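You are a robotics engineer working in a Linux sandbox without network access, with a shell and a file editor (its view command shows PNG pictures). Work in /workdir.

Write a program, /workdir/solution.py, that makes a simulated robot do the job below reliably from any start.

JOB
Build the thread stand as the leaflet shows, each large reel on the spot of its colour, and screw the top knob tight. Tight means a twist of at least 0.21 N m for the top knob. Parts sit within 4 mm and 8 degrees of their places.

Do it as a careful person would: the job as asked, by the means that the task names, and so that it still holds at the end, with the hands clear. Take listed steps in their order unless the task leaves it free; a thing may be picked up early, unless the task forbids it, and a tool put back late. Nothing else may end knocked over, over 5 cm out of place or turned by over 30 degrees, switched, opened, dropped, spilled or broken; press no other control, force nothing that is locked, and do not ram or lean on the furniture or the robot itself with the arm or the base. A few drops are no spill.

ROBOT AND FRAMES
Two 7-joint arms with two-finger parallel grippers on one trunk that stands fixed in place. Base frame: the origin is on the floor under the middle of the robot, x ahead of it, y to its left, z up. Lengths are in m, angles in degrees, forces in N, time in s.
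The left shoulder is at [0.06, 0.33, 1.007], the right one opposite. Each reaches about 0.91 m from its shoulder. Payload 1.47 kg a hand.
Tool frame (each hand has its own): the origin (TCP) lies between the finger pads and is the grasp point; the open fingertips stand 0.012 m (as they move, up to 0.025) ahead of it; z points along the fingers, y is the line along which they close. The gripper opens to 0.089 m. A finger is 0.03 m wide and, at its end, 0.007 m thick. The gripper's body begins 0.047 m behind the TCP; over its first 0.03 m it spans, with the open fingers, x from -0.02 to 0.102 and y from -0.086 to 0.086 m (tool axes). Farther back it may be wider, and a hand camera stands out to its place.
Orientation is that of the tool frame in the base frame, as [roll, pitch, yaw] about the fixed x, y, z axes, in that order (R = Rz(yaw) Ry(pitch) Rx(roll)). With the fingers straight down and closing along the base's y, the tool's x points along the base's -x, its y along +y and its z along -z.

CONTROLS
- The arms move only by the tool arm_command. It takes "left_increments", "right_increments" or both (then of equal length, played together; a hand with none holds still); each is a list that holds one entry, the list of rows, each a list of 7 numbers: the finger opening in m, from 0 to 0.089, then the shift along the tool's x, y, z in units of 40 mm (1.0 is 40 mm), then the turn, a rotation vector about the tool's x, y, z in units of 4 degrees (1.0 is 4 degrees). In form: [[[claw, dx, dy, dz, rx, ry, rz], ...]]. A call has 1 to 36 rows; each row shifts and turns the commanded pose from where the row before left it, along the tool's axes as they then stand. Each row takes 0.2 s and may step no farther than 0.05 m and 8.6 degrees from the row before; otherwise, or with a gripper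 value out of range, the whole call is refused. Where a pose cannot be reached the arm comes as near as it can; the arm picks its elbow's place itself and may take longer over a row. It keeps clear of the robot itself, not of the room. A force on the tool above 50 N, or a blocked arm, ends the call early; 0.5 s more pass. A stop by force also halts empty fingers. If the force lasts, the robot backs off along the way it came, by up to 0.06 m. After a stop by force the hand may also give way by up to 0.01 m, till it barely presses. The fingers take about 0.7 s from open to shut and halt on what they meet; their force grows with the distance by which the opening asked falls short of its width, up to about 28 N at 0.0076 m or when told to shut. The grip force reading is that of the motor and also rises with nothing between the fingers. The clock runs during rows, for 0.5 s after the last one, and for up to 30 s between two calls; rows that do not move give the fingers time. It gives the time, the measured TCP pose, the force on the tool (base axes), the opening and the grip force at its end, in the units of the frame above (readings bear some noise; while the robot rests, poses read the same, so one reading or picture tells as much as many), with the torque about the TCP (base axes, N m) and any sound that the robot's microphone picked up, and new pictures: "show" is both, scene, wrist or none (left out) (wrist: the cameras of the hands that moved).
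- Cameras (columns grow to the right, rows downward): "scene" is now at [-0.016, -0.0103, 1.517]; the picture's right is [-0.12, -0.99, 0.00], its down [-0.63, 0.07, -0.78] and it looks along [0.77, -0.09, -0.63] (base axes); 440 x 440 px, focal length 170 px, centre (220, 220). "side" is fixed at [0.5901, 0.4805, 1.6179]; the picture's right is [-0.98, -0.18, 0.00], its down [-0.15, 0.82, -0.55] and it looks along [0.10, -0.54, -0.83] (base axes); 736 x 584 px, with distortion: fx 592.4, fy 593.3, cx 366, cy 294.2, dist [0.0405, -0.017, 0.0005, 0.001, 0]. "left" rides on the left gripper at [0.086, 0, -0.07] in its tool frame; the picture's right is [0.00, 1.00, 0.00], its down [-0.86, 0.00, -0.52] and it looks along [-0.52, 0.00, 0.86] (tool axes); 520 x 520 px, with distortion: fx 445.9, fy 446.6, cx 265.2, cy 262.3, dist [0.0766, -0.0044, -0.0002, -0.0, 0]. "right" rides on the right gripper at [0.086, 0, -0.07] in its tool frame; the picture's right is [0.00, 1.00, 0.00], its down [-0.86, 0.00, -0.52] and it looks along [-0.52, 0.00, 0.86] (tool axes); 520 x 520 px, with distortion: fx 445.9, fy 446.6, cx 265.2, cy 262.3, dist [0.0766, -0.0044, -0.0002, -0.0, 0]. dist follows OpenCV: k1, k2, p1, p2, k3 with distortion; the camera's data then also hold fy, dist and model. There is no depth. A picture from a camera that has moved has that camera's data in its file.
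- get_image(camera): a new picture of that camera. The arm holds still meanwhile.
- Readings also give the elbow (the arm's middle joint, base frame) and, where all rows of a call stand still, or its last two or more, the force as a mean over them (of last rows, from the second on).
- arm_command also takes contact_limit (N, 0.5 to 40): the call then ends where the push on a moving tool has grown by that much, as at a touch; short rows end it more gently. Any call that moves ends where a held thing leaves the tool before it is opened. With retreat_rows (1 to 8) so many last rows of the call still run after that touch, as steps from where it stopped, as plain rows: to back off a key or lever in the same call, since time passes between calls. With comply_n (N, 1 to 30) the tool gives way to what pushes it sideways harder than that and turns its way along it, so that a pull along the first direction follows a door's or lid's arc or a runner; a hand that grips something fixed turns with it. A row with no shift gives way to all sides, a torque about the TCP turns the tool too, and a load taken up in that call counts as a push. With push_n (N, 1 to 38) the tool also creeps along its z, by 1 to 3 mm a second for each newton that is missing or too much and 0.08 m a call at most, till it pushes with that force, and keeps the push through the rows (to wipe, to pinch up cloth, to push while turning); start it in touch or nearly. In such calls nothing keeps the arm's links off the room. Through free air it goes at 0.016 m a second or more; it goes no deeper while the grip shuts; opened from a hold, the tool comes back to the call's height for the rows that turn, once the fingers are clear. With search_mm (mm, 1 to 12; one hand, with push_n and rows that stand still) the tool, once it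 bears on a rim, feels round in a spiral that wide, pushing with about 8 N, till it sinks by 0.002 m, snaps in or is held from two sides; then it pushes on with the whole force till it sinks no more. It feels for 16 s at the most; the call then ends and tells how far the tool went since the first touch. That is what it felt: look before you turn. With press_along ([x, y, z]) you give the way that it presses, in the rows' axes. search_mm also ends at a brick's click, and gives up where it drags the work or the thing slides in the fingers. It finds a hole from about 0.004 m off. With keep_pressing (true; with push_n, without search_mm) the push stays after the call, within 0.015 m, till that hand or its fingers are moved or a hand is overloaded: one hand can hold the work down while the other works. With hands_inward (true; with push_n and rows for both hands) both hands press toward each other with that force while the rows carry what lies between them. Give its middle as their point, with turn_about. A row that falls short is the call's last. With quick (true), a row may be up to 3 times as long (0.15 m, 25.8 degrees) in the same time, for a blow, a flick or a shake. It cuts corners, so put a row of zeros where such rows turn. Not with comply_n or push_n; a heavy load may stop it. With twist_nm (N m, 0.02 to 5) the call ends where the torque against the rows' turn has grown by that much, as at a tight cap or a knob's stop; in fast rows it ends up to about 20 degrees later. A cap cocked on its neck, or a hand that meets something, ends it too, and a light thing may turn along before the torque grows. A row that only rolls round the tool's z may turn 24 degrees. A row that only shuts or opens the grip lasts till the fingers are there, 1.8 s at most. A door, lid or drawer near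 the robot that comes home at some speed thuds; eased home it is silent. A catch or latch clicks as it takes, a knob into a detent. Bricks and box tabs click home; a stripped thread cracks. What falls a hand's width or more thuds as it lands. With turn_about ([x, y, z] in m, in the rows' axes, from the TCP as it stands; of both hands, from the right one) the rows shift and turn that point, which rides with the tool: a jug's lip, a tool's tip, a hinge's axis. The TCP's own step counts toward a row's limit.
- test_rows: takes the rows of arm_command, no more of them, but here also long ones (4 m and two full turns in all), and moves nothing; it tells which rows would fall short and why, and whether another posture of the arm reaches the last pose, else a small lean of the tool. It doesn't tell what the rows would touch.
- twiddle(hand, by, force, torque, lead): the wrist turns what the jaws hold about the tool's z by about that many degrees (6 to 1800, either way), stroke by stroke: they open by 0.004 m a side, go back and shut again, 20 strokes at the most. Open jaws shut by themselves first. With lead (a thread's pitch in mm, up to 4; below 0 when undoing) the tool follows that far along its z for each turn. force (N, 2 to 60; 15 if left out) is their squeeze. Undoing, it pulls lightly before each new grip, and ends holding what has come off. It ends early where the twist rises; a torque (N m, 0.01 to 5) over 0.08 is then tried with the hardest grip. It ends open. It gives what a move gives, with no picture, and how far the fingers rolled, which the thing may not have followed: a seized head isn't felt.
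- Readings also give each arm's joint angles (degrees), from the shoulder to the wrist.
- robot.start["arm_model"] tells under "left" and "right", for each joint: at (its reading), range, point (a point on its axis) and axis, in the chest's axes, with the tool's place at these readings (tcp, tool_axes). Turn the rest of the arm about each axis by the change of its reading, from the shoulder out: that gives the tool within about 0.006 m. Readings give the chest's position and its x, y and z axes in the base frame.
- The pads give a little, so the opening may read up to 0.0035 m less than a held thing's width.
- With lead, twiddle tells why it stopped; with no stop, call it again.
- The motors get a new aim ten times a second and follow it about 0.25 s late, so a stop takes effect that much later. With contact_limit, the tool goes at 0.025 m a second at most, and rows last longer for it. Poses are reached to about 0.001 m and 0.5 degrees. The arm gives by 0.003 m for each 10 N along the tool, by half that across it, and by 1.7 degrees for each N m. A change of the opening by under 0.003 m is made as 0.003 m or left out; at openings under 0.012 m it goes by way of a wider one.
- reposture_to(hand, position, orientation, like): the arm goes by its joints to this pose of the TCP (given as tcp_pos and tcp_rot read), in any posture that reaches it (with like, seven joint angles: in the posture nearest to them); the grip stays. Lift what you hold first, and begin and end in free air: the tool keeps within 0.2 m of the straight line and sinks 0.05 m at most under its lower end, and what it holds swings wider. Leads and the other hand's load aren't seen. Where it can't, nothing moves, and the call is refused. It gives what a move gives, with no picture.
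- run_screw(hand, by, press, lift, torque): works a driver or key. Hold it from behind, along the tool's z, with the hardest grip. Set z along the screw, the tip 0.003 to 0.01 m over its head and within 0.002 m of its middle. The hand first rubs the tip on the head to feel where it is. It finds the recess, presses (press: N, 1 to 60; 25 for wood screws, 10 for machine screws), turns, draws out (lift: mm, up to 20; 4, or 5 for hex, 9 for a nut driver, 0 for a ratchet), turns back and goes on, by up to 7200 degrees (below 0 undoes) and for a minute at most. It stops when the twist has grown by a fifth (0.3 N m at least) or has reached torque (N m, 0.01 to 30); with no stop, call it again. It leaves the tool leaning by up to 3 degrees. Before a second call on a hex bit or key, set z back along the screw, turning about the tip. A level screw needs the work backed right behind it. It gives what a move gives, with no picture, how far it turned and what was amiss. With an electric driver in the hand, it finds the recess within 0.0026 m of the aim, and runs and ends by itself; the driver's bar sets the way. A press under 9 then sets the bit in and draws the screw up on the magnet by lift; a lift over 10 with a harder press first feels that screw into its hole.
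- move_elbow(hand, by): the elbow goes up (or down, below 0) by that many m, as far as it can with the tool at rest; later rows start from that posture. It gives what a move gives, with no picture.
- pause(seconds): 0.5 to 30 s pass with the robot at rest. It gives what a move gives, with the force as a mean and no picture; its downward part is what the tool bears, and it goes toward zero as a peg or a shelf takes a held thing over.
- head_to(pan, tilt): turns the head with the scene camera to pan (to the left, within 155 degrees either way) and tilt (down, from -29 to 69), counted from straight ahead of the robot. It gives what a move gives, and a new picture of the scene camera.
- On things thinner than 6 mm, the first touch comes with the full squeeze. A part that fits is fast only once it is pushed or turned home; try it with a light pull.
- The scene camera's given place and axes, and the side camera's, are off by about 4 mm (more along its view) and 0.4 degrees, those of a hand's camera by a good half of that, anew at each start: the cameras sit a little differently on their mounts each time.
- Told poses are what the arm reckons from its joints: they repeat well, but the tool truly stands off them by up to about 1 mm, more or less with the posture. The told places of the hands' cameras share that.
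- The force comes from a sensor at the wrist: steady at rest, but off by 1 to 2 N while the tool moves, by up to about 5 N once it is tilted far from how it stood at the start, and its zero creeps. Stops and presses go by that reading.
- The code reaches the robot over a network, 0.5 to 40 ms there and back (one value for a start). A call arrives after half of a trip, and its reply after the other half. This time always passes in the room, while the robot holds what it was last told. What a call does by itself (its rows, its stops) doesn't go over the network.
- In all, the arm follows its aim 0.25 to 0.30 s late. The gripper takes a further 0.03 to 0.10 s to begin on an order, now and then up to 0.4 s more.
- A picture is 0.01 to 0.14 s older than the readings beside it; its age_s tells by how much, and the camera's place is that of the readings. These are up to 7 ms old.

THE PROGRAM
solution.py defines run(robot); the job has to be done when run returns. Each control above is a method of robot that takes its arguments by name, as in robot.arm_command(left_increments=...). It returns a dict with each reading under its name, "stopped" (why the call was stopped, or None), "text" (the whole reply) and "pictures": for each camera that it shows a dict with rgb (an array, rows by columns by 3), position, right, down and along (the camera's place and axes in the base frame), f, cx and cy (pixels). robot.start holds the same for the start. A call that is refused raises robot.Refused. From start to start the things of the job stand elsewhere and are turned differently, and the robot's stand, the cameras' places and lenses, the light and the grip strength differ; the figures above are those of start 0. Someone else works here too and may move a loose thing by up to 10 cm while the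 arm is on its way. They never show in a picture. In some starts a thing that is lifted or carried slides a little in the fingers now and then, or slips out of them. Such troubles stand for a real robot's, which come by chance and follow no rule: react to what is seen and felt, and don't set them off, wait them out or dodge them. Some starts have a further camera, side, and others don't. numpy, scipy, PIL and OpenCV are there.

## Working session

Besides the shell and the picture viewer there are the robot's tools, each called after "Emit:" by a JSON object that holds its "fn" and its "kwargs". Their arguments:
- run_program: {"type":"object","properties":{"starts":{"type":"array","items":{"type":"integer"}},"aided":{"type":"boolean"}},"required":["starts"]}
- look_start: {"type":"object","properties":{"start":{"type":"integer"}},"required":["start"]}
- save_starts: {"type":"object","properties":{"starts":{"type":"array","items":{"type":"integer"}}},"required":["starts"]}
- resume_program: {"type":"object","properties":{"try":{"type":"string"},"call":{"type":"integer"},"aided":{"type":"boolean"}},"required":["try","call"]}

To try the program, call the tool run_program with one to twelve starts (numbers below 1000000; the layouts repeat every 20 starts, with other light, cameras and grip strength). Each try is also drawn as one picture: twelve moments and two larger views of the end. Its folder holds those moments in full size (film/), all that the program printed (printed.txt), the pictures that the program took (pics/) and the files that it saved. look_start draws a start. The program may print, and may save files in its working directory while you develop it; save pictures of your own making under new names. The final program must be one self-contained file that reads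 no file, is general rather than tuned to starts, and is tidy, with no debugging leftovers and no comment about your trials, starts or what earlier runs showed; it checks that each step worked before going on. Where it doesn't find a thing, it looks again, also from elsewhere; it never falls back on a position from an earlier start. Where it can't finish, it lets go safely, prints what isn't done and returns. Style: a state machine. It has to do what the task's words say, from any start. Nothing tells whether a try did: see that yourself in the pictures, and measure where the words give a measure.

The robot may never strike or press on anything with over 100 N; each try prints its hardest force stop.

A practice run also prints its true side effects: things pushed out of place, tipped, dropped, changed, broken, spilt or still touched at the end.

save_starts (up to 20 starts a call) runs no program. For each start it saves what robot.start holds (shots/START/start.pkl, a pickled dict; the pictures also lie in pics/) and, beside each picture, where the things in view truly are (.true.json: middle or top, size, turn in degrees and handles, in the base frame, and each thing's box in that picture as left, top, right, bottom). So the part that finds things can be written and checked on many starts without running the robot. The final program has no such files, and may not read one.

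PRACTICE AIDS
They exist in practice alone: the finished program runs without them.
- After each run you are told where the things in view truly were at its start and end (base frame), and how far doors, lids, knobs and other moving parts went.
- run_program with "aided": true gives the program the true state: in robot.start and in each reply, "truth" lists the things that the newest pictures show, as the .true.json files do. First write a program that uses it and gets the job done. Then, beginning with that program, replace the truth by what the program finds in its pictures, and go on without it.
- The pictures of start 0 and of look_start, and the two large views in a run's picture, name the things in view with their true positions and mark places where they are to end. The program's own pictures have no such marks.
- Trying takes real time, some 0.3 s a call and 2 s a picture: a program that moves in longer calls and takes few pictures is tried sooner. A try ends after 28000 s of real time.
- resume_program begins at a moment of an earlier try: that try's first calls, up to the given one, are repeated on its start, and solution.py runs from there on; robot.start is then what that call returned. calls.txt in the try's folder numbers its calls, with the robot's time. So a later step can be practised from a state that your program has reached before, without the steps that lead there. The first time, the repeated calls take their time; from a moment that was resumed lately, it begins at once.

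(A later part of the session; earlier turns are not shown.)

```bash
cd /workdir; cat src/c_arms.py src/d_scene.py
```

```text
# ---------------------------------------------------------------- the arms
# A stance of a hand is (x, y, z, heading, tilt): the fingers close level and point tilt degrees out from
# straight down toward the heading, with the camera on that side.

WIDE_OPEN = 89 * MM
CAMERA_PLACE, CAMERA_TILT = np.array([86, 0, -70]) * MM, 31
SHOULDER, FULL_STRETCH = np.array([0.06, 0.33, 0]), 0.640


class Setback(Exception):
    """A step that did not work and can be tried again."""


class Slip(Setback):
    """A part has left the fingers."""


class OutOfReach(Setback):
    """A stance that the arm cannot take after all."""


def tool_axes(stances):
    heading, tilt = np.radians(stances[..., 3]), np.radians(stances[..., 4:])
    ahead = np.stack([np.cos(heading), np.sin(heading), 0 * heading], -1)
    return np.stack([ahead * np.cos(tilt) + UP * np.sin(tilt), np.cross(ahead, UP),
                     ahead * np.sin(tilt) - UP * np.cos(tilt)], -1)


def tool_pose(stance):
    return Pose(stance[:3], tool_axes(stance))


def raised(stance, by):
    return stance + np.multiply.outer(by, (0, 0, 1, 0, 0))


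def hand_balls(gap):
    """Balls (x, y, z, radius) in the tool's frame that together hold the hand, its camera and the wrist."""
    tip, half = fingertip(gap) / MM, gap / 2 / MM
    side = [(x, half + 3.5, tip - 3.5, 4) for x in (-11.5, 0, 11.5)]
    side += [(x, half + 7, tip - back, 7.5) for x in (-8, 8) for back in (17, 28, 38)]
    side += [(0, half + 20, tip - 50, 12), (0, half + 32, tip - 62, 12), (0, min(half + 40, 76), tip - 76, 12)]
    side += [(x, y, -60, 14) for x in (-8, 8) for y in (10, 30)]
    side += [(0, 50, -85, 15), (0, 25, -78, 29), (0, 15, -105, 37), (0, 15, -135, 37), (-51, 8, -92, 12), (-51, 8, -113, 12)]
    middle = [(91, 0, -83, 21), (70, 0, -102, 16), (50, 0, -114, 16)] + [(0, 0, z, 42) for z in range(-170, -290, -35)]
    return np.r_[side, np.array(side) * (1, -1, 1, 1), middle] * MM


class Linkage:
    """An arm's joints.  Rows turn them by the least steps that serve, which can wind them up to their stops."""

    def __init__(self, model, chest):
        self.points, self.axes = np.add(model['point'], chest), unit(model['axis'])
        self.home, self.ranges = np.array(model['at']), np.array(model['range'])
        self.tool = Pose(np.add(model['tcp'], chest), np.transpose(model['tool_axes']))

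    def toward(self, joints, goal):
        """The joint angles after one step toward this pose of the tool."""
        links = [Pose(np.zeros(3))]
        turns = Rotation.from_rotvec(self.axes * (joints - self.home)[:, None], degrees=True).as_matrix()
        for point, R in zip(self.points, turns):
            links.append(links[-1] @ Pose(point - R @ point, R))
        tool = links[-1] @ self.tool
        axes = [link.R @ axis for link, axis in zip(links, self.axes)]
        levers = [tool.p - link.carry(point) for link, point in zip(links, self.points)]
        jacobian = np.c_[np.cross(axes, levers), axes]
        off = np.r_[goal.p - tool.p, Rotation.from_matrix(goal.R @ tool.R.T).as_rotvec()]
        step = np.degrees(jacobian @ np.linalg.solve(jacobian.T @ jacobian + 1e-6 * np.eye(6), off))
        return joints + step * min(1, 20 / (np.abs(step).max() + 1e-9))

    def solve(self, joints, stance):
        """The joint angles, near these, that give this stance."""
        for _ in range(10):
            joints = self.toward(joints, tool_pose(stance))
        return joints

    def strain(self, joints, path):
        """A cost for how fast, how far and how near to their stops the joints turn along these stances."""
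        joints = self.solve(joints, path[0])
        course = [joints]
        for a, b in zip(path, path[1:]):
            count = int(max(length((b - a)[:3]) / (15 * MM), length((b - a)[3:]) / 4)) + 1
            for stance in np.linspace(a, b, count + 1)[1:]:
                course.append(self.toward(course[-1], tool_pose(stance)))
        room = np.minimum(course - self.ranges[:, 0], self.ranges[:, 1] - course).min()
        fastest, farthest = np.abs(np.diff(course, axis=0)).max(), np.abs(course - joints)[:, [2, 4]].max()
        return (fastest / 10) ** 2 + (farthest / 80) ** 2 + (max(35 - room, 0) / 8) ** 2


class Arm:
    """One arm: it keeps track of the commanded pose, of what the fingers hold, and of stances that have failed."""

    def __init__(self, robot, side):
        self.robot, self.side, self.reading = robot, side, robot.start
        self.outward = 1 if side == 'left' else -1
        self.shoulder = self.reading['chest position'] + SHOULDER * (1, self.outward, 1)
        self.linkage = Linkage(self.reading['arm_model'][side], self.reading['chest position'])
        self.rest = np.array([0.45, 0.45 * self.outward, 1.1, 0, CAMERA_TILT])
        self.opening, self.mount_errors, self.failed = WIDE_OPEN, [], []
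        self.held = self.grip = None
        self.aim, self.stance = self.pose, np.zeros(5)

    @property
    def pose(self):
        turned_by = Rotation.from_euler('xyz', self.reading[f'{self.side}_tcp_rot'], degrees=True)
        return Pose(np.array(self.reading[f'{self.side}_tcp_pos']), turned_by.as_matrix())

    @property
    def gap(self):
        return self.reading[f'{self.side}_finger_gap']

    @property
    def joints(self):
        return np.array(self.reading[f'{self.side}_joint angles'])

    @property
    def twist(self):
        """The torque with which the hand turns clockwise, seen from above."""
        return self.reading[f'{self.side}_ft_torque'][2]

    @property
    def has_slipped(self):
        return self.gap < 0.6 * self.held.shape.grip

    @property
    def resting(self):
        return length(self.stance[:3] - self.rest[:3]) < 0.03

    def stance_of(self, pose):
        heading = self.stance[3] + wrap(bearing(pose.R[:, 1]) + 90 - self.stance[3])
        return np.r_[pose.p, heading, bearing((-pose.R[2, 2], pose.R[2, 0]))]

    def wrist(self, stances):
        """The middle of the wrist, turned as near to the shoulder as it can be."""
        along = tool_axes(stances)[..., 2]
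        behind = stances[..., :3] - 0.247 * along
        inward = self.shoulder - behind
        return behind + 0.076 * unit(inward - (inward * along).sum(-1, keepdims=True) * along)

    def stretch(self, stances):
        return np.linalg.norm(self.wrist(stances) - self.shoulder, axis=-1)

    def upright(self, stance):
        """Joint angles that have the arm in the upright plane toward this stance."""
        return np.array([-self.outward * bearing(self.wrist(stance) - self.shoulder), 15, 0, 100, 0, 40, 0])

    def take_note(self, reply, aim=None):
        """Keeps a reply; without an aim, the commanded pose is the measured one."""
        self.reading = reply
        self.aim = aim or self.pose
        self.stance = self.stance_of(self.aim)
        if self.held:
            self.held.pose = self.pose @ self.grip
            if self.has_slipped:
                raise Slip(f'the {self.held.kind} slipped out of the {self.side} hand')

    def command(self, poses, **options):
        """Plays one row for each pose; returns why the call was stopped, if it was."""
        steps = [a.inverse() @ b for a, b in zip([self.aim, *poses], poses)]
        rows = [[float(n) for n in (self.opening, *step.p / 0.04, *Rotation.from_matrix(step.R).as_rotvec(degrees=True) / 4)]
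                for step in steps]
        increments = {f'{self.side}_increments': [rows]}
        if not options and (len(poses) > 6 or length(poses[-1].p - self.aim.p) > 0.03):
            if 'fall short' in self.robot.test_rows(**increments)['text']:
                raise OutOfReach(f'the {self.side} arm cannot go that way')
        reply = self.robot.arm_command(**increments, **options)
        self.take_note(reply, None if reply['stopped'] or options.keys() - {'contact_limit'} else poses[-1])
        return reply['stopped']

    def follow(self, path, step=30 * MM, **options):
        """Goes through these stances, with a halt at each sharp corner; returns why it stopped early, if it did."""
        poses, course = [], None
        for a, b in zip([self.stance, *path], path):
            if length((b - a)[:3]) > 4 * MM:
                poses += [tool_pose(a)] * 2 * (course is not None and angle_between(course, (b - a)[:3]) > 50)
                course = (b - a)[:3]
            count = int(max(length((b - a)[:3]) / step, length((b - a)[3:]) / 7.5) + 0.999) or 1
            poses += [tool_pose(stance) for stance in np.linspace(a, b, count + 1)[1:]]
        rows = 36 if abs(path[-1][3] - self.stance[3]) < 160 else 20    # less than half a turn in one call
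        for first in range(0, len(poses), rows):
            stopped = self.command(poses[first:first + rows], **options)
            if stopped:
                return stopped
        return None

    def move(self, path, step=30 * MM):
        """Goes through these stances in free air, and makes sure that it has arrived."""
        for _ in range(2):
            if self.follow([*path, path[-1]], step):
                raise Setback(f'the {self.side} hand met something on its way')
            if length(self.pose.p - self.aim.p) < 2.5 * MM and angle_between(self.pose.axis, self.aim.axis) < 1.2:
                return
            self.take_note(self.reading)
            path = path[-1:]
        raise OutOfReach(f'the {self.side} hand did not arrive')

    def nudge(self, stance, within):
        """Makes the measured stance this one, nearby."""
        for _ in range(2):
            off = stance - self.stance_of(self.pose)
            if length(off[:2]) < within and abs(off[2]) < 1.5 * MM and length(off[3:]) < 0.4:
                return
            self.move([self.stance + off], 10 * MM)

    def draw_back(self):
        """Goes a little way up and toward the shoulder, unless it touches something."""
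        self.follow([self.stance + 20 * MM * np.r_[unit((self.shoulder - self.stance[:3])[:2]), 1, 0, 0]], contact_limit=4)

    def descend(self, by, force=4):
        """Goes straight down, in one call, until it touches something; returns whether it did."""
        return self.follow([raised(self.stance, -by)], max(5 * MM, by / 35), contact_limit=force)

    def feel_in(self, radius, force):
        """Presses down and feels round in a spiral until what it holds sinks."""
        down = [float(n) for n in -self.aim.R[2]]
        self.command([self.aim] * 2, push_n=force, search_mm=radius / MM, press_along=down)

    def roll(self, by, step, **options):
        """Turns clockwise about the line of the fingers; returns why it stopped early, if it did."""
        turns = np.arange(step, by + step / 2, step)
        return self.command([self.aim @ Pose(np.zeros(3), turn('z', angle)) for angle in turns], **options)

    def twiddle(self, by, lead, torque):
        """Screws down what lies between the fingers, stroke by stroke; returns why it stopped early, if it did."""
        reply = self.robot.twiddle(hand=self.side, by=by, lead=lead / MM, torque=torque)
        self.take_note(reply)
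        self.opening = self.gap
        return reply['stopped']

    def set_fingers(self, opening):
        self.opening = min(opening, WIDE_OPEN)
        self.command([self.aim] * 2)

    def hold(self, thing):
        self.held, self.grip = thing, self.pose.inverse() @ thing.pose

    def let_go(self, play=12 * MM):
        self.held = None
        self.set_fingers(self.gap + play)

    def reposture(self, stance):
        """Goes by the joints to this stance, with the arm in an upright plane; rows alone let the elbow wander."""
        angles = Rotation.from_matrix(tool_axes(stance)).as_euler('xyz', degrees=True)
        reply = self.robot.reposture_to(hand=self.side, position=stance[:3].tolist(), orientation=angles.tolist(),
                                        like=self.linkage.solve(self.upright(stance), stance).tolist())
        self.stance = stance
        self.take_note(reply)
        if reply['stopped']:
            raise Setback(f'the {self.side} hand met something on its way')

    def look(self):
        """A new view.  The first few with the fingers wide open also tell how the camera sits on its mount."""
        picture = self.robot.get_image(camera=self.side)['pictures'][self.side]
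        if self.gap > WIDE_OPEN - 0.6 * MM and len(self.mount_errors) < 3:
            error = View(picture, self.pose, self.gap, np.zeros(3)).mount_error()
            self.mount_errors += [] if error is None else [error]
        return View(picture, self.pose, self.gap, np.median(self.mount_errors or [np.zeros(3)], axis=0))


# ---------------------------------------------------------------- what is where

@dataclass(eq=False)
class Seat:
    """A place on the stand: the part that belongs there, the part that carries it, and where on that."""
    name: str
    kind: str
    carrier: str
    at: np.ndarray
    tip: float

    @property
    def on_post(self):
        return not self.at[:2].any()


COLUMN_TOP = BASE_TOP + SHAPES['column'].height
HUB_TOP = COLUMN_TOP + SHAPES['tier'].height
CUSHION_TOP = HUB_TOP + SHAPES['cushion'].height
LEAFLET = [
    [Seat(f'{colour} reel', colour, 'base', np.r_[at, BASE_TOP], BASE_PEG_TOP) for colour, at in SPOTS.items()],
    [Seat('column', 'column', 'base', UP * BASE_TOP, STUD_TOP)],
    [Seat('upper tier', 'tier', 'base', UP * COLUMN_TOP, STUD_TOP)],
    [Seat(f'small reel {i + 1}', 'small', 'tier', np.r_[at, TIER_TOP], TIER_PEG_TOP) for i, at in enumerate(TIER_PEGS)],
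    [Seat('pincushion', 'cushion', 'base', UP * HUB_TOP, STUD_TOP)],
    [Seat('top knob', 'knob', 'base', UP * CUSHION_TOP, STUD_TOP)],
]


class Scene:
    """The parts as they were last seen."""

    def __init__(self):
        self.things, self.level, self.outline = [], None, np.zeros((0, 2), np.float32)
        self.last_seen, self.phantoms, self.felt_levels = {}, [], []

    def one(self, kind):
        return next((thing for thing in self.things if thing.kind == kind), None)

    def others(self, *things):
        return [other for other in self.things if other not in things]

    @property
    def base(self):
        return self.one('base')

    @property
    def stand(self):
        return [thing for thing in self.things if thing.seat or thing.kind == 'base']

    @property
    def loose(self):
        return self.others(*self.stand)

    @property
    def missing(self):
        kinds = list(KIT)
        for thing in self.others(self.base):
            kinds.remove(thing.kind)
        return kinds

    def open_seats(self):
        """The seats still to be filled, for each step of the leaflet that is not done."""
        taken = [thing.seat for thing in self.things]
        return [seats for seats in ([seat for seat in step if seat not in taken] for step in LEAFLET) if seats]

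    def seat_pose(self, seat):
        return self.one(seat.carrier).pose @ Pose(seat.at)

    def add(self, things):
        """Notes new things; those that stand on the board show how far it goes at least."""
        self.things += things
        for thing in things:
            if thing.tilt < 10 and abs(thing.pose.p[2] - self.level) < 4 * MM:
                self.widen_board(thing.pose.p[:2] + polar(thing.shape.radius, np.arange(0, 360, 30)))

    def widen_board(self, places):
        self.outline = cv2.convexHull(np.r_[self.outline, places].astype(np.float32))[:, 0]

    def trace_board(self, view):
        """Adds to the known part of the board what joins it in the view and has its colour."""
        steps = np.arange(-0.3, 0.3, 4 * MM)
        places = view.on_plane(view.centre, self.level) + np.stack(np.meshgrid(steps, steps, 0), -1)[:, :, 0]
        pixels = view.project(places)
        known = view.inside(pixels) & (np.apply_along_axis(self.inland, 2, places) > 0)
        if known.sum() > 2000:
            colours = tint(view.sample(view.image, pixels))
            alike = view.inside(pixels) & (np.linalg.norm(colours - np.median(colours[known], axis=0), axis=2) < 0.03)
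            patches = cv2.connectedComponents(cv2.erode(alike.astype(np.uint8), np.ones((3, 3))))[1]
            self.widen_board(places[np.isin(patches, patches[known & (patches > 0)])][:, :2])

    def forget(self, thing):
        self.things.remove(thing)
        self.last_seen[thing.kind] = thing.middle

    def dismiss(self, thing):
        """Forgets a thing that seemed to lie there, and takes nothing at that place for a part for a while."""
        self.forget(thing)
        self.phantoms.append(thing.middle[:2])

    def plausible(self, xy):
        """Whether a part seen here is in reach, and not where a closer look has shown that there is none."""
        return length((xy[0], abs(xy[1])) - SHOULDER[:2]) < 0.92 and all(length(xy - at) > 20 * MM for at in self.phantoms)

    def inland(self, xy):
        """How far this place lies inside the part of the board that is known to be there."""
        return cv2.pointPolygonTest(self.outline, (float(xy[0]), float(xy[1])), True)

    def room(self, xy, things):
        """How far these places are from the nearest of these things."""
        pillars = np.concatenate([thing.pillars() for thing in things] + [[(9, 9, 0, 0)]])
        return (np.linalg.norm(xy[..., None, :] - pillars[:, :2], axis=-1) - pillars[:, 3]).min(-1)

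    def relevel(self, by):
        """Takes in a touch by which the board, with all that is on it, lies this much higher than was thought."""
        self.felt_levels = (self.felt_levels or [self.level]) + [self.level + by]
        change = np.median(self.felt_levels) - self.level
        self.level += change
        for thing in self.things:
            thing.pose = thing.pose.shifted(change * UP)

    def move_stand(self, old, new):
        """Shifts and turns the whole stand on the board as one of its parts went from the old pose to the new."""
        R = turn('z', new.yaw - old.yaw)
        change = Pose(np.r_[new.p[:2], old.p[2]] - R @ old.p, R)
        for thing in self.stand:
            thing.pose = change @ thing.pose

    def track_stand(self, view, reach=6 * MM, yaw=4):
        """Measures the stand anew; True if it shows, False if it should but doesn't, None if it is out of view."""
        marks = [thing for thing in self.stand if thing.kind == 'tier'] + [self.base]
        mark = next((mark for mark in marks if len(view.edges(mark, self.others(mark), 4)[0].points) > 60), None)
        if not mark:
            return None
        old = mark.pose
        self.move_stand(old, view.slide(mark, self.others(mark), reach, yaw))
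        fit = view.fit(mark, self.others(mark), 3 * MM, (1.5 * MM, 0.2, 3))
        shows = fit.score > 0.5 and fit.support > 35
        self.move_stand(mark.pose, fit.pose if shows else old)
        return shows

    def track_stud(self, view):
        """Measures the stand by the bright top of its stud; returns whether that shows."""
        base = self.base
        fit = view.fit(Thing('stud', base.pose), self.others(base), 5 * MM, (0.5 * MM, 0.05, 0.05))
        if fit.score > 0.8:
            self.move_stand(base.pose, fit.pose)
        return fit.score > 0.8

    def track_loose(self, view, held=None):
        """Measures the loose things in view anew, and forgets those that are no longer where they were."""
        for thing in self.loose:
            if thing is held or not view.inside(view.project(thing.middle)):
                continue
            if angle_between(view.eye - thing.middle, UP) > 50:
                continue
            fit = view.fit(thing, self.others(thing), 6 * MM, (0.3 * MM, 0.2, 5))
            if fit.in_view > 0.7 and fit.score - 2 * view.discolour(Thing(thing.kind, fit.pose), self.others(thing)) < 0.27:
                self.forget(thing)
            elif fit.in_view > 0.5 and fit.score > 0.55:
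                thing.pose = fit.pose

    def discover(self, view, postures):
        """Adds the missing parts that stand on the board, then those that have fallen into one of these postures."""
        def search(x, y, level, radius, group):
            return [level], group, lambda xy: length(xy - (x, y)) < radius and self.plausible(xy)

        finder, board = Finder(view, self.things), (0, 0, self.level, np.inf)
        self.add(finder.find(self.missing, [search(*board, Finder.UPRIGHT)], (MM, 0.3, 5)))
        self.trace_board(view)
        tops = [top for thing in self.things if thing.tilt < 10 and thing.kind not in REELS for top in thing.pillars()]
        shelves = [board, (0, 0, self.level - 10 * MM, np.inf)] + [top for top in tops if top[3] > 0.05]
        searches = [search(*shelf, group) for shelf in shelves for group in postures]
        searches += [search(*top, Finder.UPRIGHT) for top in tops if postures and 8 * MM < top[3] < 0.05]
        self.things += finder.find(self.missing, searches, (3 * MM, 4, 10))
```

```bash
cd /workdir; cat src/e_plan.py
```

```text
# ---------------------------------------------------------------- planning
# A pitch is the angle between a held part's axis and the line of the fingers.  At SIGHT_PITCH the camera
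# looks straight down the bore.

SIGHT_PITCH = 47
PITCHES = np.array([wrap(pitch + quarter) for quarter in (0, 90, 180, 270) for pitch in (0, 20, 35, SIGHT_PITCH, 57, 70)])
LEAST_TILT, MOST_TILT = -45, 60
HEADINGS = np.arange(-150.0, 151, 15)
PLAY = 12 * MM                          # how much wider than a part the fingers open
OVER_BOARD, OVER_PARTS = 12 * MM, 22 * MM   # how high a part is carried
CRUISE, ALOFT = 125 * MM, 280 * MM      # how high over the board an empty hand goes by rows, and by its joints
REGRASP_COST, COST_PER_METRE = 6, 10


def anchor(shape, pitch, shallow):
    """Where in the tool's frame the middle of a part's foot is to lie.  The fingers take the end that is nearer
    to the hand; a shallow grip keeps them off the board beside a lying part."""
    sin, cos = np.sin(np.radians(pitch)), np.cos(np.radians(pitch))
    axis, across = np.array([sin, 0, -cos]), np.array([cos, 0, sin])
    corners = np.array([(x, 0, fingertip(shape.grip)) for x in (-15 * MM, 15 * MM)])
    if cos > -0.01:
        along = (corners @ axis).min() + shape.depth - shape.height
    else:
        along = (corners @ axis).max() - shape.depth
    aside = 10 * MM * abs(sin)
    if shallow:
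        aside = max(aside, (corners @ across * np.sign(sin)).max() - shape.grip / 2 + 3 * MM)
    return along * axis + aside * np.sign(sin) * across


def stances_at(thing, headings, pitch, foot):
    """The stances with these headings in which thing has this pitch and its foot at this place in the hand."""
    axis = thing.pose.axis
    lean = np.degrees(np.arctan2(polar(1, headings) @ axis[:2], axis[2]))
    stances = np.c_[np.zeros((len(headings), 3)), headings, wrap(pitch - lean)]
    stances[:, :3] = thing.pose.p - tool_axes(stances) @ foot
    return stances


def standoff(thing):
    """How far above its grip the hand is clear of the part."""
    return 45 * MM if thing.tilt > 20 else thing.shape.depth + 20 * MM


def pitch_of(grip):
    return bearing((-grip.axis[2], grip.axis[0]))


@dataclass
class Move:
    """One errand of one arm: the part, the pitch to take it at, the pose or the seat that it is to have, the
    stance that the hand is making for, and the side from which it takes the part by its ends, if it does."""
    arm: Arm
    thing: Thing
    pitch: float
    goal: Thing
    stance: np.ndarray
    side: int = 0
    lowerings: int = 0


class Planner:
    """Chooses grasps and routes; it sees the things as upright pillars and the hand as balls."""

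    def __init__(self, scene, arms):
        self.scene, self.arms = scene, arms

    def floor(self, arm, stances, balls, things, margin, level=None):
        """For each stance, the least height of the TCP at which the balls and the forearm are clear."""
        wrist = arm.wrist(stances)[:, None]
        forearm = wrist + unit(arm.shoulder - wrist) * np.arange(0, 0.25, 0.06)[:, None]
        centres = np.concatenate([stances[:, None, :3] + balls[:, :3] @ tool_axes(stances).transpose(0, 2, 1), forearm], 1)
        radii = np.r_[balls[:, 3], np.full(forearm.shape[1], 48 * MM)]
        least = np.tile((level or self.scene.level) + radii, (len(stances), 1))
        for x, y, top, radius in (pillar for thing in things for pillar in thing):
            apart = np.maximum(np.hypot(centres[..., 0] - x, centres[..., 1] - y) - radius - margin, 0)
            least = np.where(apart < radii, np.maximum(least, top + np.sqrt(np.abs(radii ** 2 - apart ** 2))), least)
        return stances[:, 2] + (least - centres[..., 2]).max(1)

    def rate(self, arm, site, stances, without, spare=0.0):
        """The cost of each stance for taking or leaving the part at site; infinite where it can't be had."""
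        shape = site.shape
        lift = np.maximum(self.lift(site), self.scene.level + CRUISE - stances[:, 2])
        stretch = np.maximum(arm.stretch(stances), arm.stretch(raised(stances, lift))) + spare
        cost = (np.maximum(stretch - 0.59, 0) / 0.04) ** 2 + np.abs(stances[:, 3] - bearing(site.middle - arm.shoulder)) / 60
        cost[(stretch > FULL_STRETCH) | (stances[:, 4] < LEAST_TILT) | (stances[:, 4] > MOST_TILT)] = np.inf
        failures = sum((np.abs(stances - stance) < (0.02, 0.02, 0.06, 20, 8)).all(1) for stance in arm.failed)
        cost += np.where(failures > 1, np.inf, REGRASP_COST * failures)
        own = [pillar for pillar in site.pillars() if site.tilt < 10 and
               (length(pillar[:2] - site.pose.p[:2]) > 20 * MM or pillar[3] > shape.grip)]
        pillars = [own] + [thing.pillars() for thing in self.scene.others(*without)
                           if length((thing.middle - site.middle)[:2]) < 0.4]
        balls = np.unique(np.r_[hand_balls(shape.grip), hand_balls(shape.grip + PLAY)], axis=0)
        level = min(self.scene.level, site.middle[2] - shape.radius * (site.tilt > 45) - shape.middle[2] * (site.tilt <= 45))
        clear = np.flatnonzero(np.isfinite(cost))
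        for margin, penalty in ((1.5 * MM, np.inf), (5 * MM, 1.5), (10 * MM, 0.5)):
            free = self.floor(arm, stances[clear], balls, pillars, margin, level) < stances[clear, 2] - MM
            cost[clear[~free]] += penalty
            clear = clear[free]
        return cost

    @staticmethod
    def headings(site):
        if site.lying:
            return wrap(bearing(site.pose.axis) + np.array([0, 180.0]))
        if site.kind.startswith('lying'):
            return np.array([site.pose.yaw])
        if site.kind == 'base':
            return wrap(site.pose.yaw + np.arange(0, 360.0, 90))
        return HEADINGS

    def lift(self, site):
        """How far above site the hand has to get with the part."""
        if site.seat:
            return self.scene.one(site.seat.carrier).pose.p[2] + site.seat.tip + OVER_PARTS - site.pose.p[2]
        return standoff(site)

    def holds(self, site, *without, spare=0.0):
        """The cost of the best stance at site, and that stance, for each arm and pitch."""
        stances = np.array([stances_at(site, self.headings(site), pitch, anchor(site.shape, pitch, site.tilt > 20))
                            for pitch in PITCHES])
        cost = np.array([self.rate(arm, site, stances.reshape(-1, 5), without, spare) for arm in self.arms])
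        cost = cost.reshape(len(self.arms), *stances.shape[:2])
        if site.seat:
            cost += np.abs(PITCHES - SIGHT_PITCH)[:, None] / (5 if site.seat.on_post else 25) * (site.kind != 'knob')
            cost[:, (PITCHES != 0) & (site.kind == 'knob')] = np.inf
        return cost.min(2), stances[np.arange(len(PITCHES)), cost.argmin(2)]

    def strain(self, arm, start, end, site):
        """The strain on the joints in carrying a part from start to end at site, and in leaving it there."""
        low, hover = start + 0.6 * (end - start), raised(end, self.lift(site))
        low[2] = start[2] + OVER_BOARD
        path = [start, low, raised(low, max(hover[2] - low[2], 0)), hover, end, self.aloft(arm, end)]
        beyond = max(arm.stretch(np.linspace(path[:-1], path[1:], 12)).max() - FULL_STRETCH, 0) / (4 * MM)
        if arm.held:
            return beyond + arm.linkage.strain(arm.joints, path)
        return beyond + arm.linkage.strain(arm.upright(start), [self.aloft(arm, start), *path])

    def spots(self, thing):
        """Free places on the board for thing, the nearest first."""
        scene = self.scene
        low, high = scene.outline.min(0), scene.outline.max(0)
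        grid = np.stack(np.meshgrid(*(np.arange(a, b, 20 * MM) for a, b in zip(low, high))), -1).reshape(-1, 2)
        grid = grid[scene.room(grid, scene.others(thing)) > thing.shape.bound + 8 * MM]
        grid = [xy for xy in grid if scene.inland(xy) > (thing.shape.bound if thing.tilt > 20 else thing.shape.radius)]
        return sorted(grid, key=lambda xy: length(xy - thing.middle[:2]))

    def cheapest(self, thing, sites, costs, side=0):
        """The best move to one of these sites, given the costs from there on for each site, arm and pitch."""
        start, grasps = self.holds(thing.handle(side), thing)
        total, least, move = start + costs, np.inf, None
        for site, arm, pitch in zip(*np.unravel_index(total.argsort(axis=None)[:25], total.shape)):
            if total[site, arm, pitch] < least:
                ends = grasps[arm, pitch], self.holds(sites[site].handle(side), thing)[1][arm, pitch]
                cost = total[site, arm, pitch] + self.strain(self.arms[arm], *ends, sites[site])
                if cost < least:
                    least, move = cost, Move(self.arms[arm], thing, PITCHES[pitch], sites[site], ends[0], side)
        return move

    def next_move(self, thing, goal):
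        """The first move that takes thing toward goal: straight there if one grip serves, else by way of the board."""
        end = self.holds(goal, thing)[0]
        move = self.cheapest(thing, [goal], end[None]) if thing.tilt < 20 else None
        spots = [] if move else self.spots(thing)
        if not spots:
            return move
        sites = [Thing.resting(thing.kind, xy, self.scene.level, np.eye(3)) for xy in spots[:60] + spots[60::4]]
        sites += [Thing.resting(thing.kind, xy, self.scene.level, turn('z', yaw) @ turn('y', 90))
                  for xy in spots[:12:3] + spots[12::len(spots) // 16 + 1] for yaw in range(0, 360, 30) if thing.tilt > 20]
        costs = np.array([self.holds(site, thing, spare=8 * MM)[0] for site in sites])
        away = COST_PER_METRE * np.array([[length((site.middle - other.middle)[:2]) for other in (thing, goal)] for site in sites])
        to_go = (costs + end).min((1, 2)) + away[:, 1] / 2 + np.array([np.inf if site.lying else 0 for site in sites])
        for _ in range(3):
            onward = (costs + to_go[:, None, None]).min(0)
            to_go = np.minimum(to_go, (costs + onward).min((1, 2)) + REGRASP_COST)
        to_go = (to_go + away[:, 0])[:, None, None]
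        move = self.cheapest(thing, sites, costs + to_go)
        for side in (90, -90) * thing.lying:
            if not move:
                costs = [self.holds(site.handle(side), thing)[0] if site.lying else end + np.inf for site in sites]
                move = self.cheapest(thing, sites, costs + to_go, side)
        return move

    def seating_move(self, seats):
        """The next move for these seats: the nearest part first, to the farthest seat that takes it."""
        scene = self.scene
        parts = sorted((thing for thing in scene.loose if thing.kind in [seat.kind for seat in seats]),
                       key=lambda thing: length((thing.middle - scene.base.pose.p)[:2]))
        for thing in parts:
            goals = [Thing(seat.kind, scene.seat_pose(seat), seat) for seat in seats if seat.kind == thing.kind]
            for goal in sorted(goals, key=lambda goal: -length(goal.pose.p[:2])):
                fallen = [other for other in scene.loose if other is not thing and other.middle[2] > goal.pose.p[2]]
                move = scene.room(goal.pose.p[:2], fallen) > goal.shape.radius and self.next_move(thing, goal)
                if move:
                    return move
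        crowded = np.array([parts[0].middle[:2], scene.base.pose.p[:2]])
        return self.clearing_move([thing for thing in scene.others(parts[0], *scene.stand)
                                   if scene.room(crowded[0], [thing]) < 0.08], crowded)

    def clearing_move(self, things, places):
        """A move that takes one of these things away from these places."""
        for thing in things:
            spots = [xy for xy in self.spots(thing)
                     if np.linalg.norm(places - xy, axis=1).min() > BASE_RADIUS + thing.shape.radius + 30 * MM]
            for xy in spots[:30:5]:
                move = self.next_move(thing, Thing.resting(thing.kind, xy, self.scene.level, np.eye(3)))
                if move:
                    return move
        return None

    def drawing_move(self):
        """The move that slides the stand to where its knob is in reach, or one that clears the way for that."""
        scene = self.scene
        place, in_the_way = self.stand_place()
        if place is None:
            return None
        if in_the_way:
            return self.clearing_move(in_the_way, np.linspace(scene.base.pose.p[:2], place, 5))
        handle = max((thing for thing in scene.stand if thing is scene.base or thing.seat.on_post),
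                     key=lambda thing: thing.pose.p[2])
        goal = Thing(handle.kind, handle.pose.shifted(np.r_[place - scene.base.pose.p[:2], 0]))
        cost, grasps = self.holds(handle, handle)
        cost = cost + self.holds(goal, *scene.stand)[0] + np.abs(PITCHES - SIGHT_PITCH) / 25
        arm, pitch = np.unravel_index(cost.argmin(), cost.shape)
        return Move(self.arms[arm], handle, PITCHES[pitch], goal, grasps[arm, pitch]) if np.isfinite(cost).any() else None

    def putting_back(self, arm):
        """A move that stands what the arm holds on a free spot nearby."""
        by_its_ends = abs(arm.grip.axis[1]) > 0.5
        for xy in [] if by_its_ends else self.spots(arm.held)[:40]:
            goal = Thing.resting(arm.held.kind, xy, self.scene.level, np.eye(3))
            stance = self.placing_stance(arm, goal)
            if stance is not None:
                return Move(arm, arm.held, pitch_of(arm.grip), goal, stance)
        return None

    def placing_stance(self, arm, goal):
        """The best stance for leaving at goal what the arm holds, as it lies in the fingers now."""
        held, headings = arm.held, self.headings(goal)
        if goal.seat and held.shape.period:
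            headings = wrap(arm.stance_of(arm.pose)[3] + goal.pose.yaw - held.pose.yaw + np.arange(0, 360, 90))
        stances = stances_at(goal, headings, pitch_of(arm.grip), arm.grip.p)
        cost = self.rate(arm, goal, stances, [held])
        for i in np.flatnonzero(cost < cost.min() + 5):
            cost[i] += self.strain(arm, arm.stance, stances[i], goal)
        return stances[cost.argmin()] if np.isfinite(cost).any() else None

    def screwing_stretch(self, centres):
        """How far the nearer arm has to stretch to screw the knob onto a stand at each of these places."""
        height = self.scene.level + STUD_TOP + OVER_PARTS + anchor(SHAPES['knob'], 0, False)[2]
        stances = np.c_[centres, np.tile((height, 0, 0), (len(centres), 1))]
        return np.min([arm.stretch(stances) for arm in self.arms], axis=0)

    def stand_place(self):
        """Where to draw the stand so that the knob is in reach, and the loose things that are in the way there."""
        scene, here = self.scene, self.scene.base.pose.p[:2]
        steps = np.arange(-0.3, 0.3, 5 * MM)
        places = here + np.stack(np.meshgrid(steps, steps), -1).reshape(-1, 2)
        places = places[self.screwing_stretch(places) < FULL_STRETCH - 15 * MM]
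        overhang = np.array([max(BASE_RADIUS - 10 * MM - scene.inland(xy), 0) for xy in places])
        places, overhang = places[overhang < BASE_RADIUS / 3], overhang[overhang < BASE_RADIUS / 3]
        if not len(places):
            return None, []
        way = np.linspace(here, places, 8)[1:]
        room = np.array([scene.room(way, [thing]).min(0) for thing in scene.loose] + [np.ones(len(places))]) - BASE_RADIUS
        cost = (100 * (room < 8 * MM).sum(0) + np.maximum(0.04 - room.min(0), 0) / 0.02 + overhang / 0.01
                + self.screwing_stretch(places) / 0.03 + np.linalg.norm(places - here, axis=1) / 0.1)
        best = cost.argmin()
        return places[best], [thing for thing, gap in zip(scene.loose, room[:, best]) if gap < 8 * MM]

    def lookout(self, point, distance, headings=HEADINGS, tilts=(CAMERA_TILT, 40, 50, 60), arms=None):
        """An arm and a stance in which its camera looks at point from this far, if there is one."""
        stances = np.array([(0, 0, 0, heading, tilt) for heading in headings for tilt in tilts], float)
        axes = tool_axes(stances)
        sight = axes @ (turn('y', -CAMERA_TILT) @ UP)
        stances[:, :3] = point - distance * sight - axes @ CAMERA_PLACE
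        options = []
        for arm in arms or self.arms:
            free = arm.stretch(stances) < FULL_STRETCH - 5 * MM
            if self.scene.level:
                pillars = [thing.pillars() for thing in self.scene.things]
                free &= self.floor(arm, stances, hand_balls(WIDE_OPEN), pillars, 20 * MM) < stances[:, 2] - 20 * MM
            cost = (np.abs(stances[:, 4] - tilts[0]) / 20 + np.abs(stances[:, 3] - bearing(point - arm.shoulder)) / 60
                    + arm.stretch(stances) / 0.2 + 0.5 * arm.resting)
            options += [(c, arm, stance) for c, stance in zip(cost[free], stances[free])]
        return min(options, key=lambda option: option[0], default=(0, None, None))[1:]

    def part_floor(self, arm, stances, pillars):
        """For each stance, the least height of the TCP at which the held part is carried."""
        shape, axes = arm.held.shape, tool_axes(stances)
        ends = stances[:, None, :3] + arm.grip.carry([(0, 0, 0), shape.middle, UP * shape.top]) @ axes.transpose(0, 2, 1)
        bottom = ends[..., 2].min(1) - shape.radius * np.linalg.norm((axes @ arm.grip.axis)[:, :2], axis=1)
        apart = np.linalg.norm(ends[:, :, None, :2] - pillars[:, :2], axis=-1).min(1) - pillars[:, 3] - shape.radius
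        under = np.where(apart < 12 * MM, pillars[:, 2] + OVER_PARTS, self.scene.level + OVER_BOARD)
        return stances[:, 2] - bottom + under.max(1)

    def aloft(self, arm, stance, spare=0.0):
        """The nearest stance with the same turn of the hand that is high above all things and in reach."""
        if not self.scene.level:
            return stance
        inward = np.r_[unit((arm.shoulder - stance[:3])[:2]), 0, 0, 0]
        stances = raised(stance, max(self.scene.level + ALOFT - stance[2], 0)) + np.outer(np.arange(0, 0.3, 0.01), inward)
        return stances[np.argmax(arm.stretch(stances) < max(FULL_STRETCH - spare, arm.stretch(stances).min() + MM))]

    def route(self, arm, end, to_stand=False):
        """Stances that lead to above end.  An empty hand keeps high; a part is carried low, and over free board."""
        scene, start = self.scene, arm.stance
        pillars = [thing.pillars() for thing in scene.others(arm.held)]
        balls = hand_balls(arm.gap if arm.held else max(arm.gap, arm.opening))
        aside = np.r_[polar(1, bearing(end - start) + 90), 0, 0, 0]
        bends = itertools.product(((0.5, 0.5), (0.1, 0.1), (0.9, 0.9), (0.1, 0.9)), (-0.12, -0.08, -0.04, 0.04, 0.08, 0.12))
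        options = []
        for shares, swerve in [((0.5, 0.5), 0), *bends]:
            knots = np.array([start, *(start + share * (end - start) + swerve * aside for share in shares), end])
            gone = np.r_[0, np.cumsum(np.linalg.norm(np.diff(knots[:, :2], axis=0), axis=1) + 1e-6)]
            count = int(max(gone[-1] / (18 * MM if arm.held else 29 * MM), length((end - start)[3:]) / 7.4)) + 2
            path = np.linspace(start, end, count)
            path[:, :2] = np.transpose([np.interp(np.linspace(0, gone[-1], count), gone, k) for k in knots.T[:2]])
            if arm.held:
                least = np.maximum(self.floor(arm, path, balls, pillars, 8 * MM) + 5 * MM,
                                   self.part_floor(arm, path, np.concatenate(pillars)))
                near = np.linalg.norm(path[:, :2] - scene.base.pose.p[:2], axis=1) < BASE_RADIUS
                least = np.maximum(least, end[2] * (near & to_stand))
            elif scene.level:
                least = np.maximum(self.floor(arm, path, balls, pillars, 20 * MM) + 20 * MM, path[:, 2])
                least = np.maximum(least, (scene.level + CRUISE) * (gone[-1] > 0.05))
            else:
                least = path[:, 2].copy()
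            least = np.maximum(least, np.maximum(np.r_[least[1:], end[2]], np.r_[start[2], least[:-1]]))
            path[:, 2] = np.minimum(np.maximum.accumulate(least), np.maximum.accumulate(least[::-1])[::-1])
            cost = 1000 * max(arm.stretch(path).max() - FULL_STRETCH - 3 * MM, 0)
            if arm.held:
                risk = np.mean([(z - scene.level) / 0.03 + 8 * (scene.inland((x, y)) < 0) for x, y, z in path[:, :3]])
                cost += gone[-1] * (1 + risk)
            options.append((cost, list(path)))
            if not cost:
                break
        return min(options, key=lambda option: option[0])[1]

    def go(self, arm, end, to_stand=False):
        """Takes the hand to end; it comes to rest above end before it goes down."""
        path = self.route(arm, end, to_stand)
        arm.move(path)
        if path[-1][2] > end[2] + 0.5 * MM:
            arm.move([end])
```

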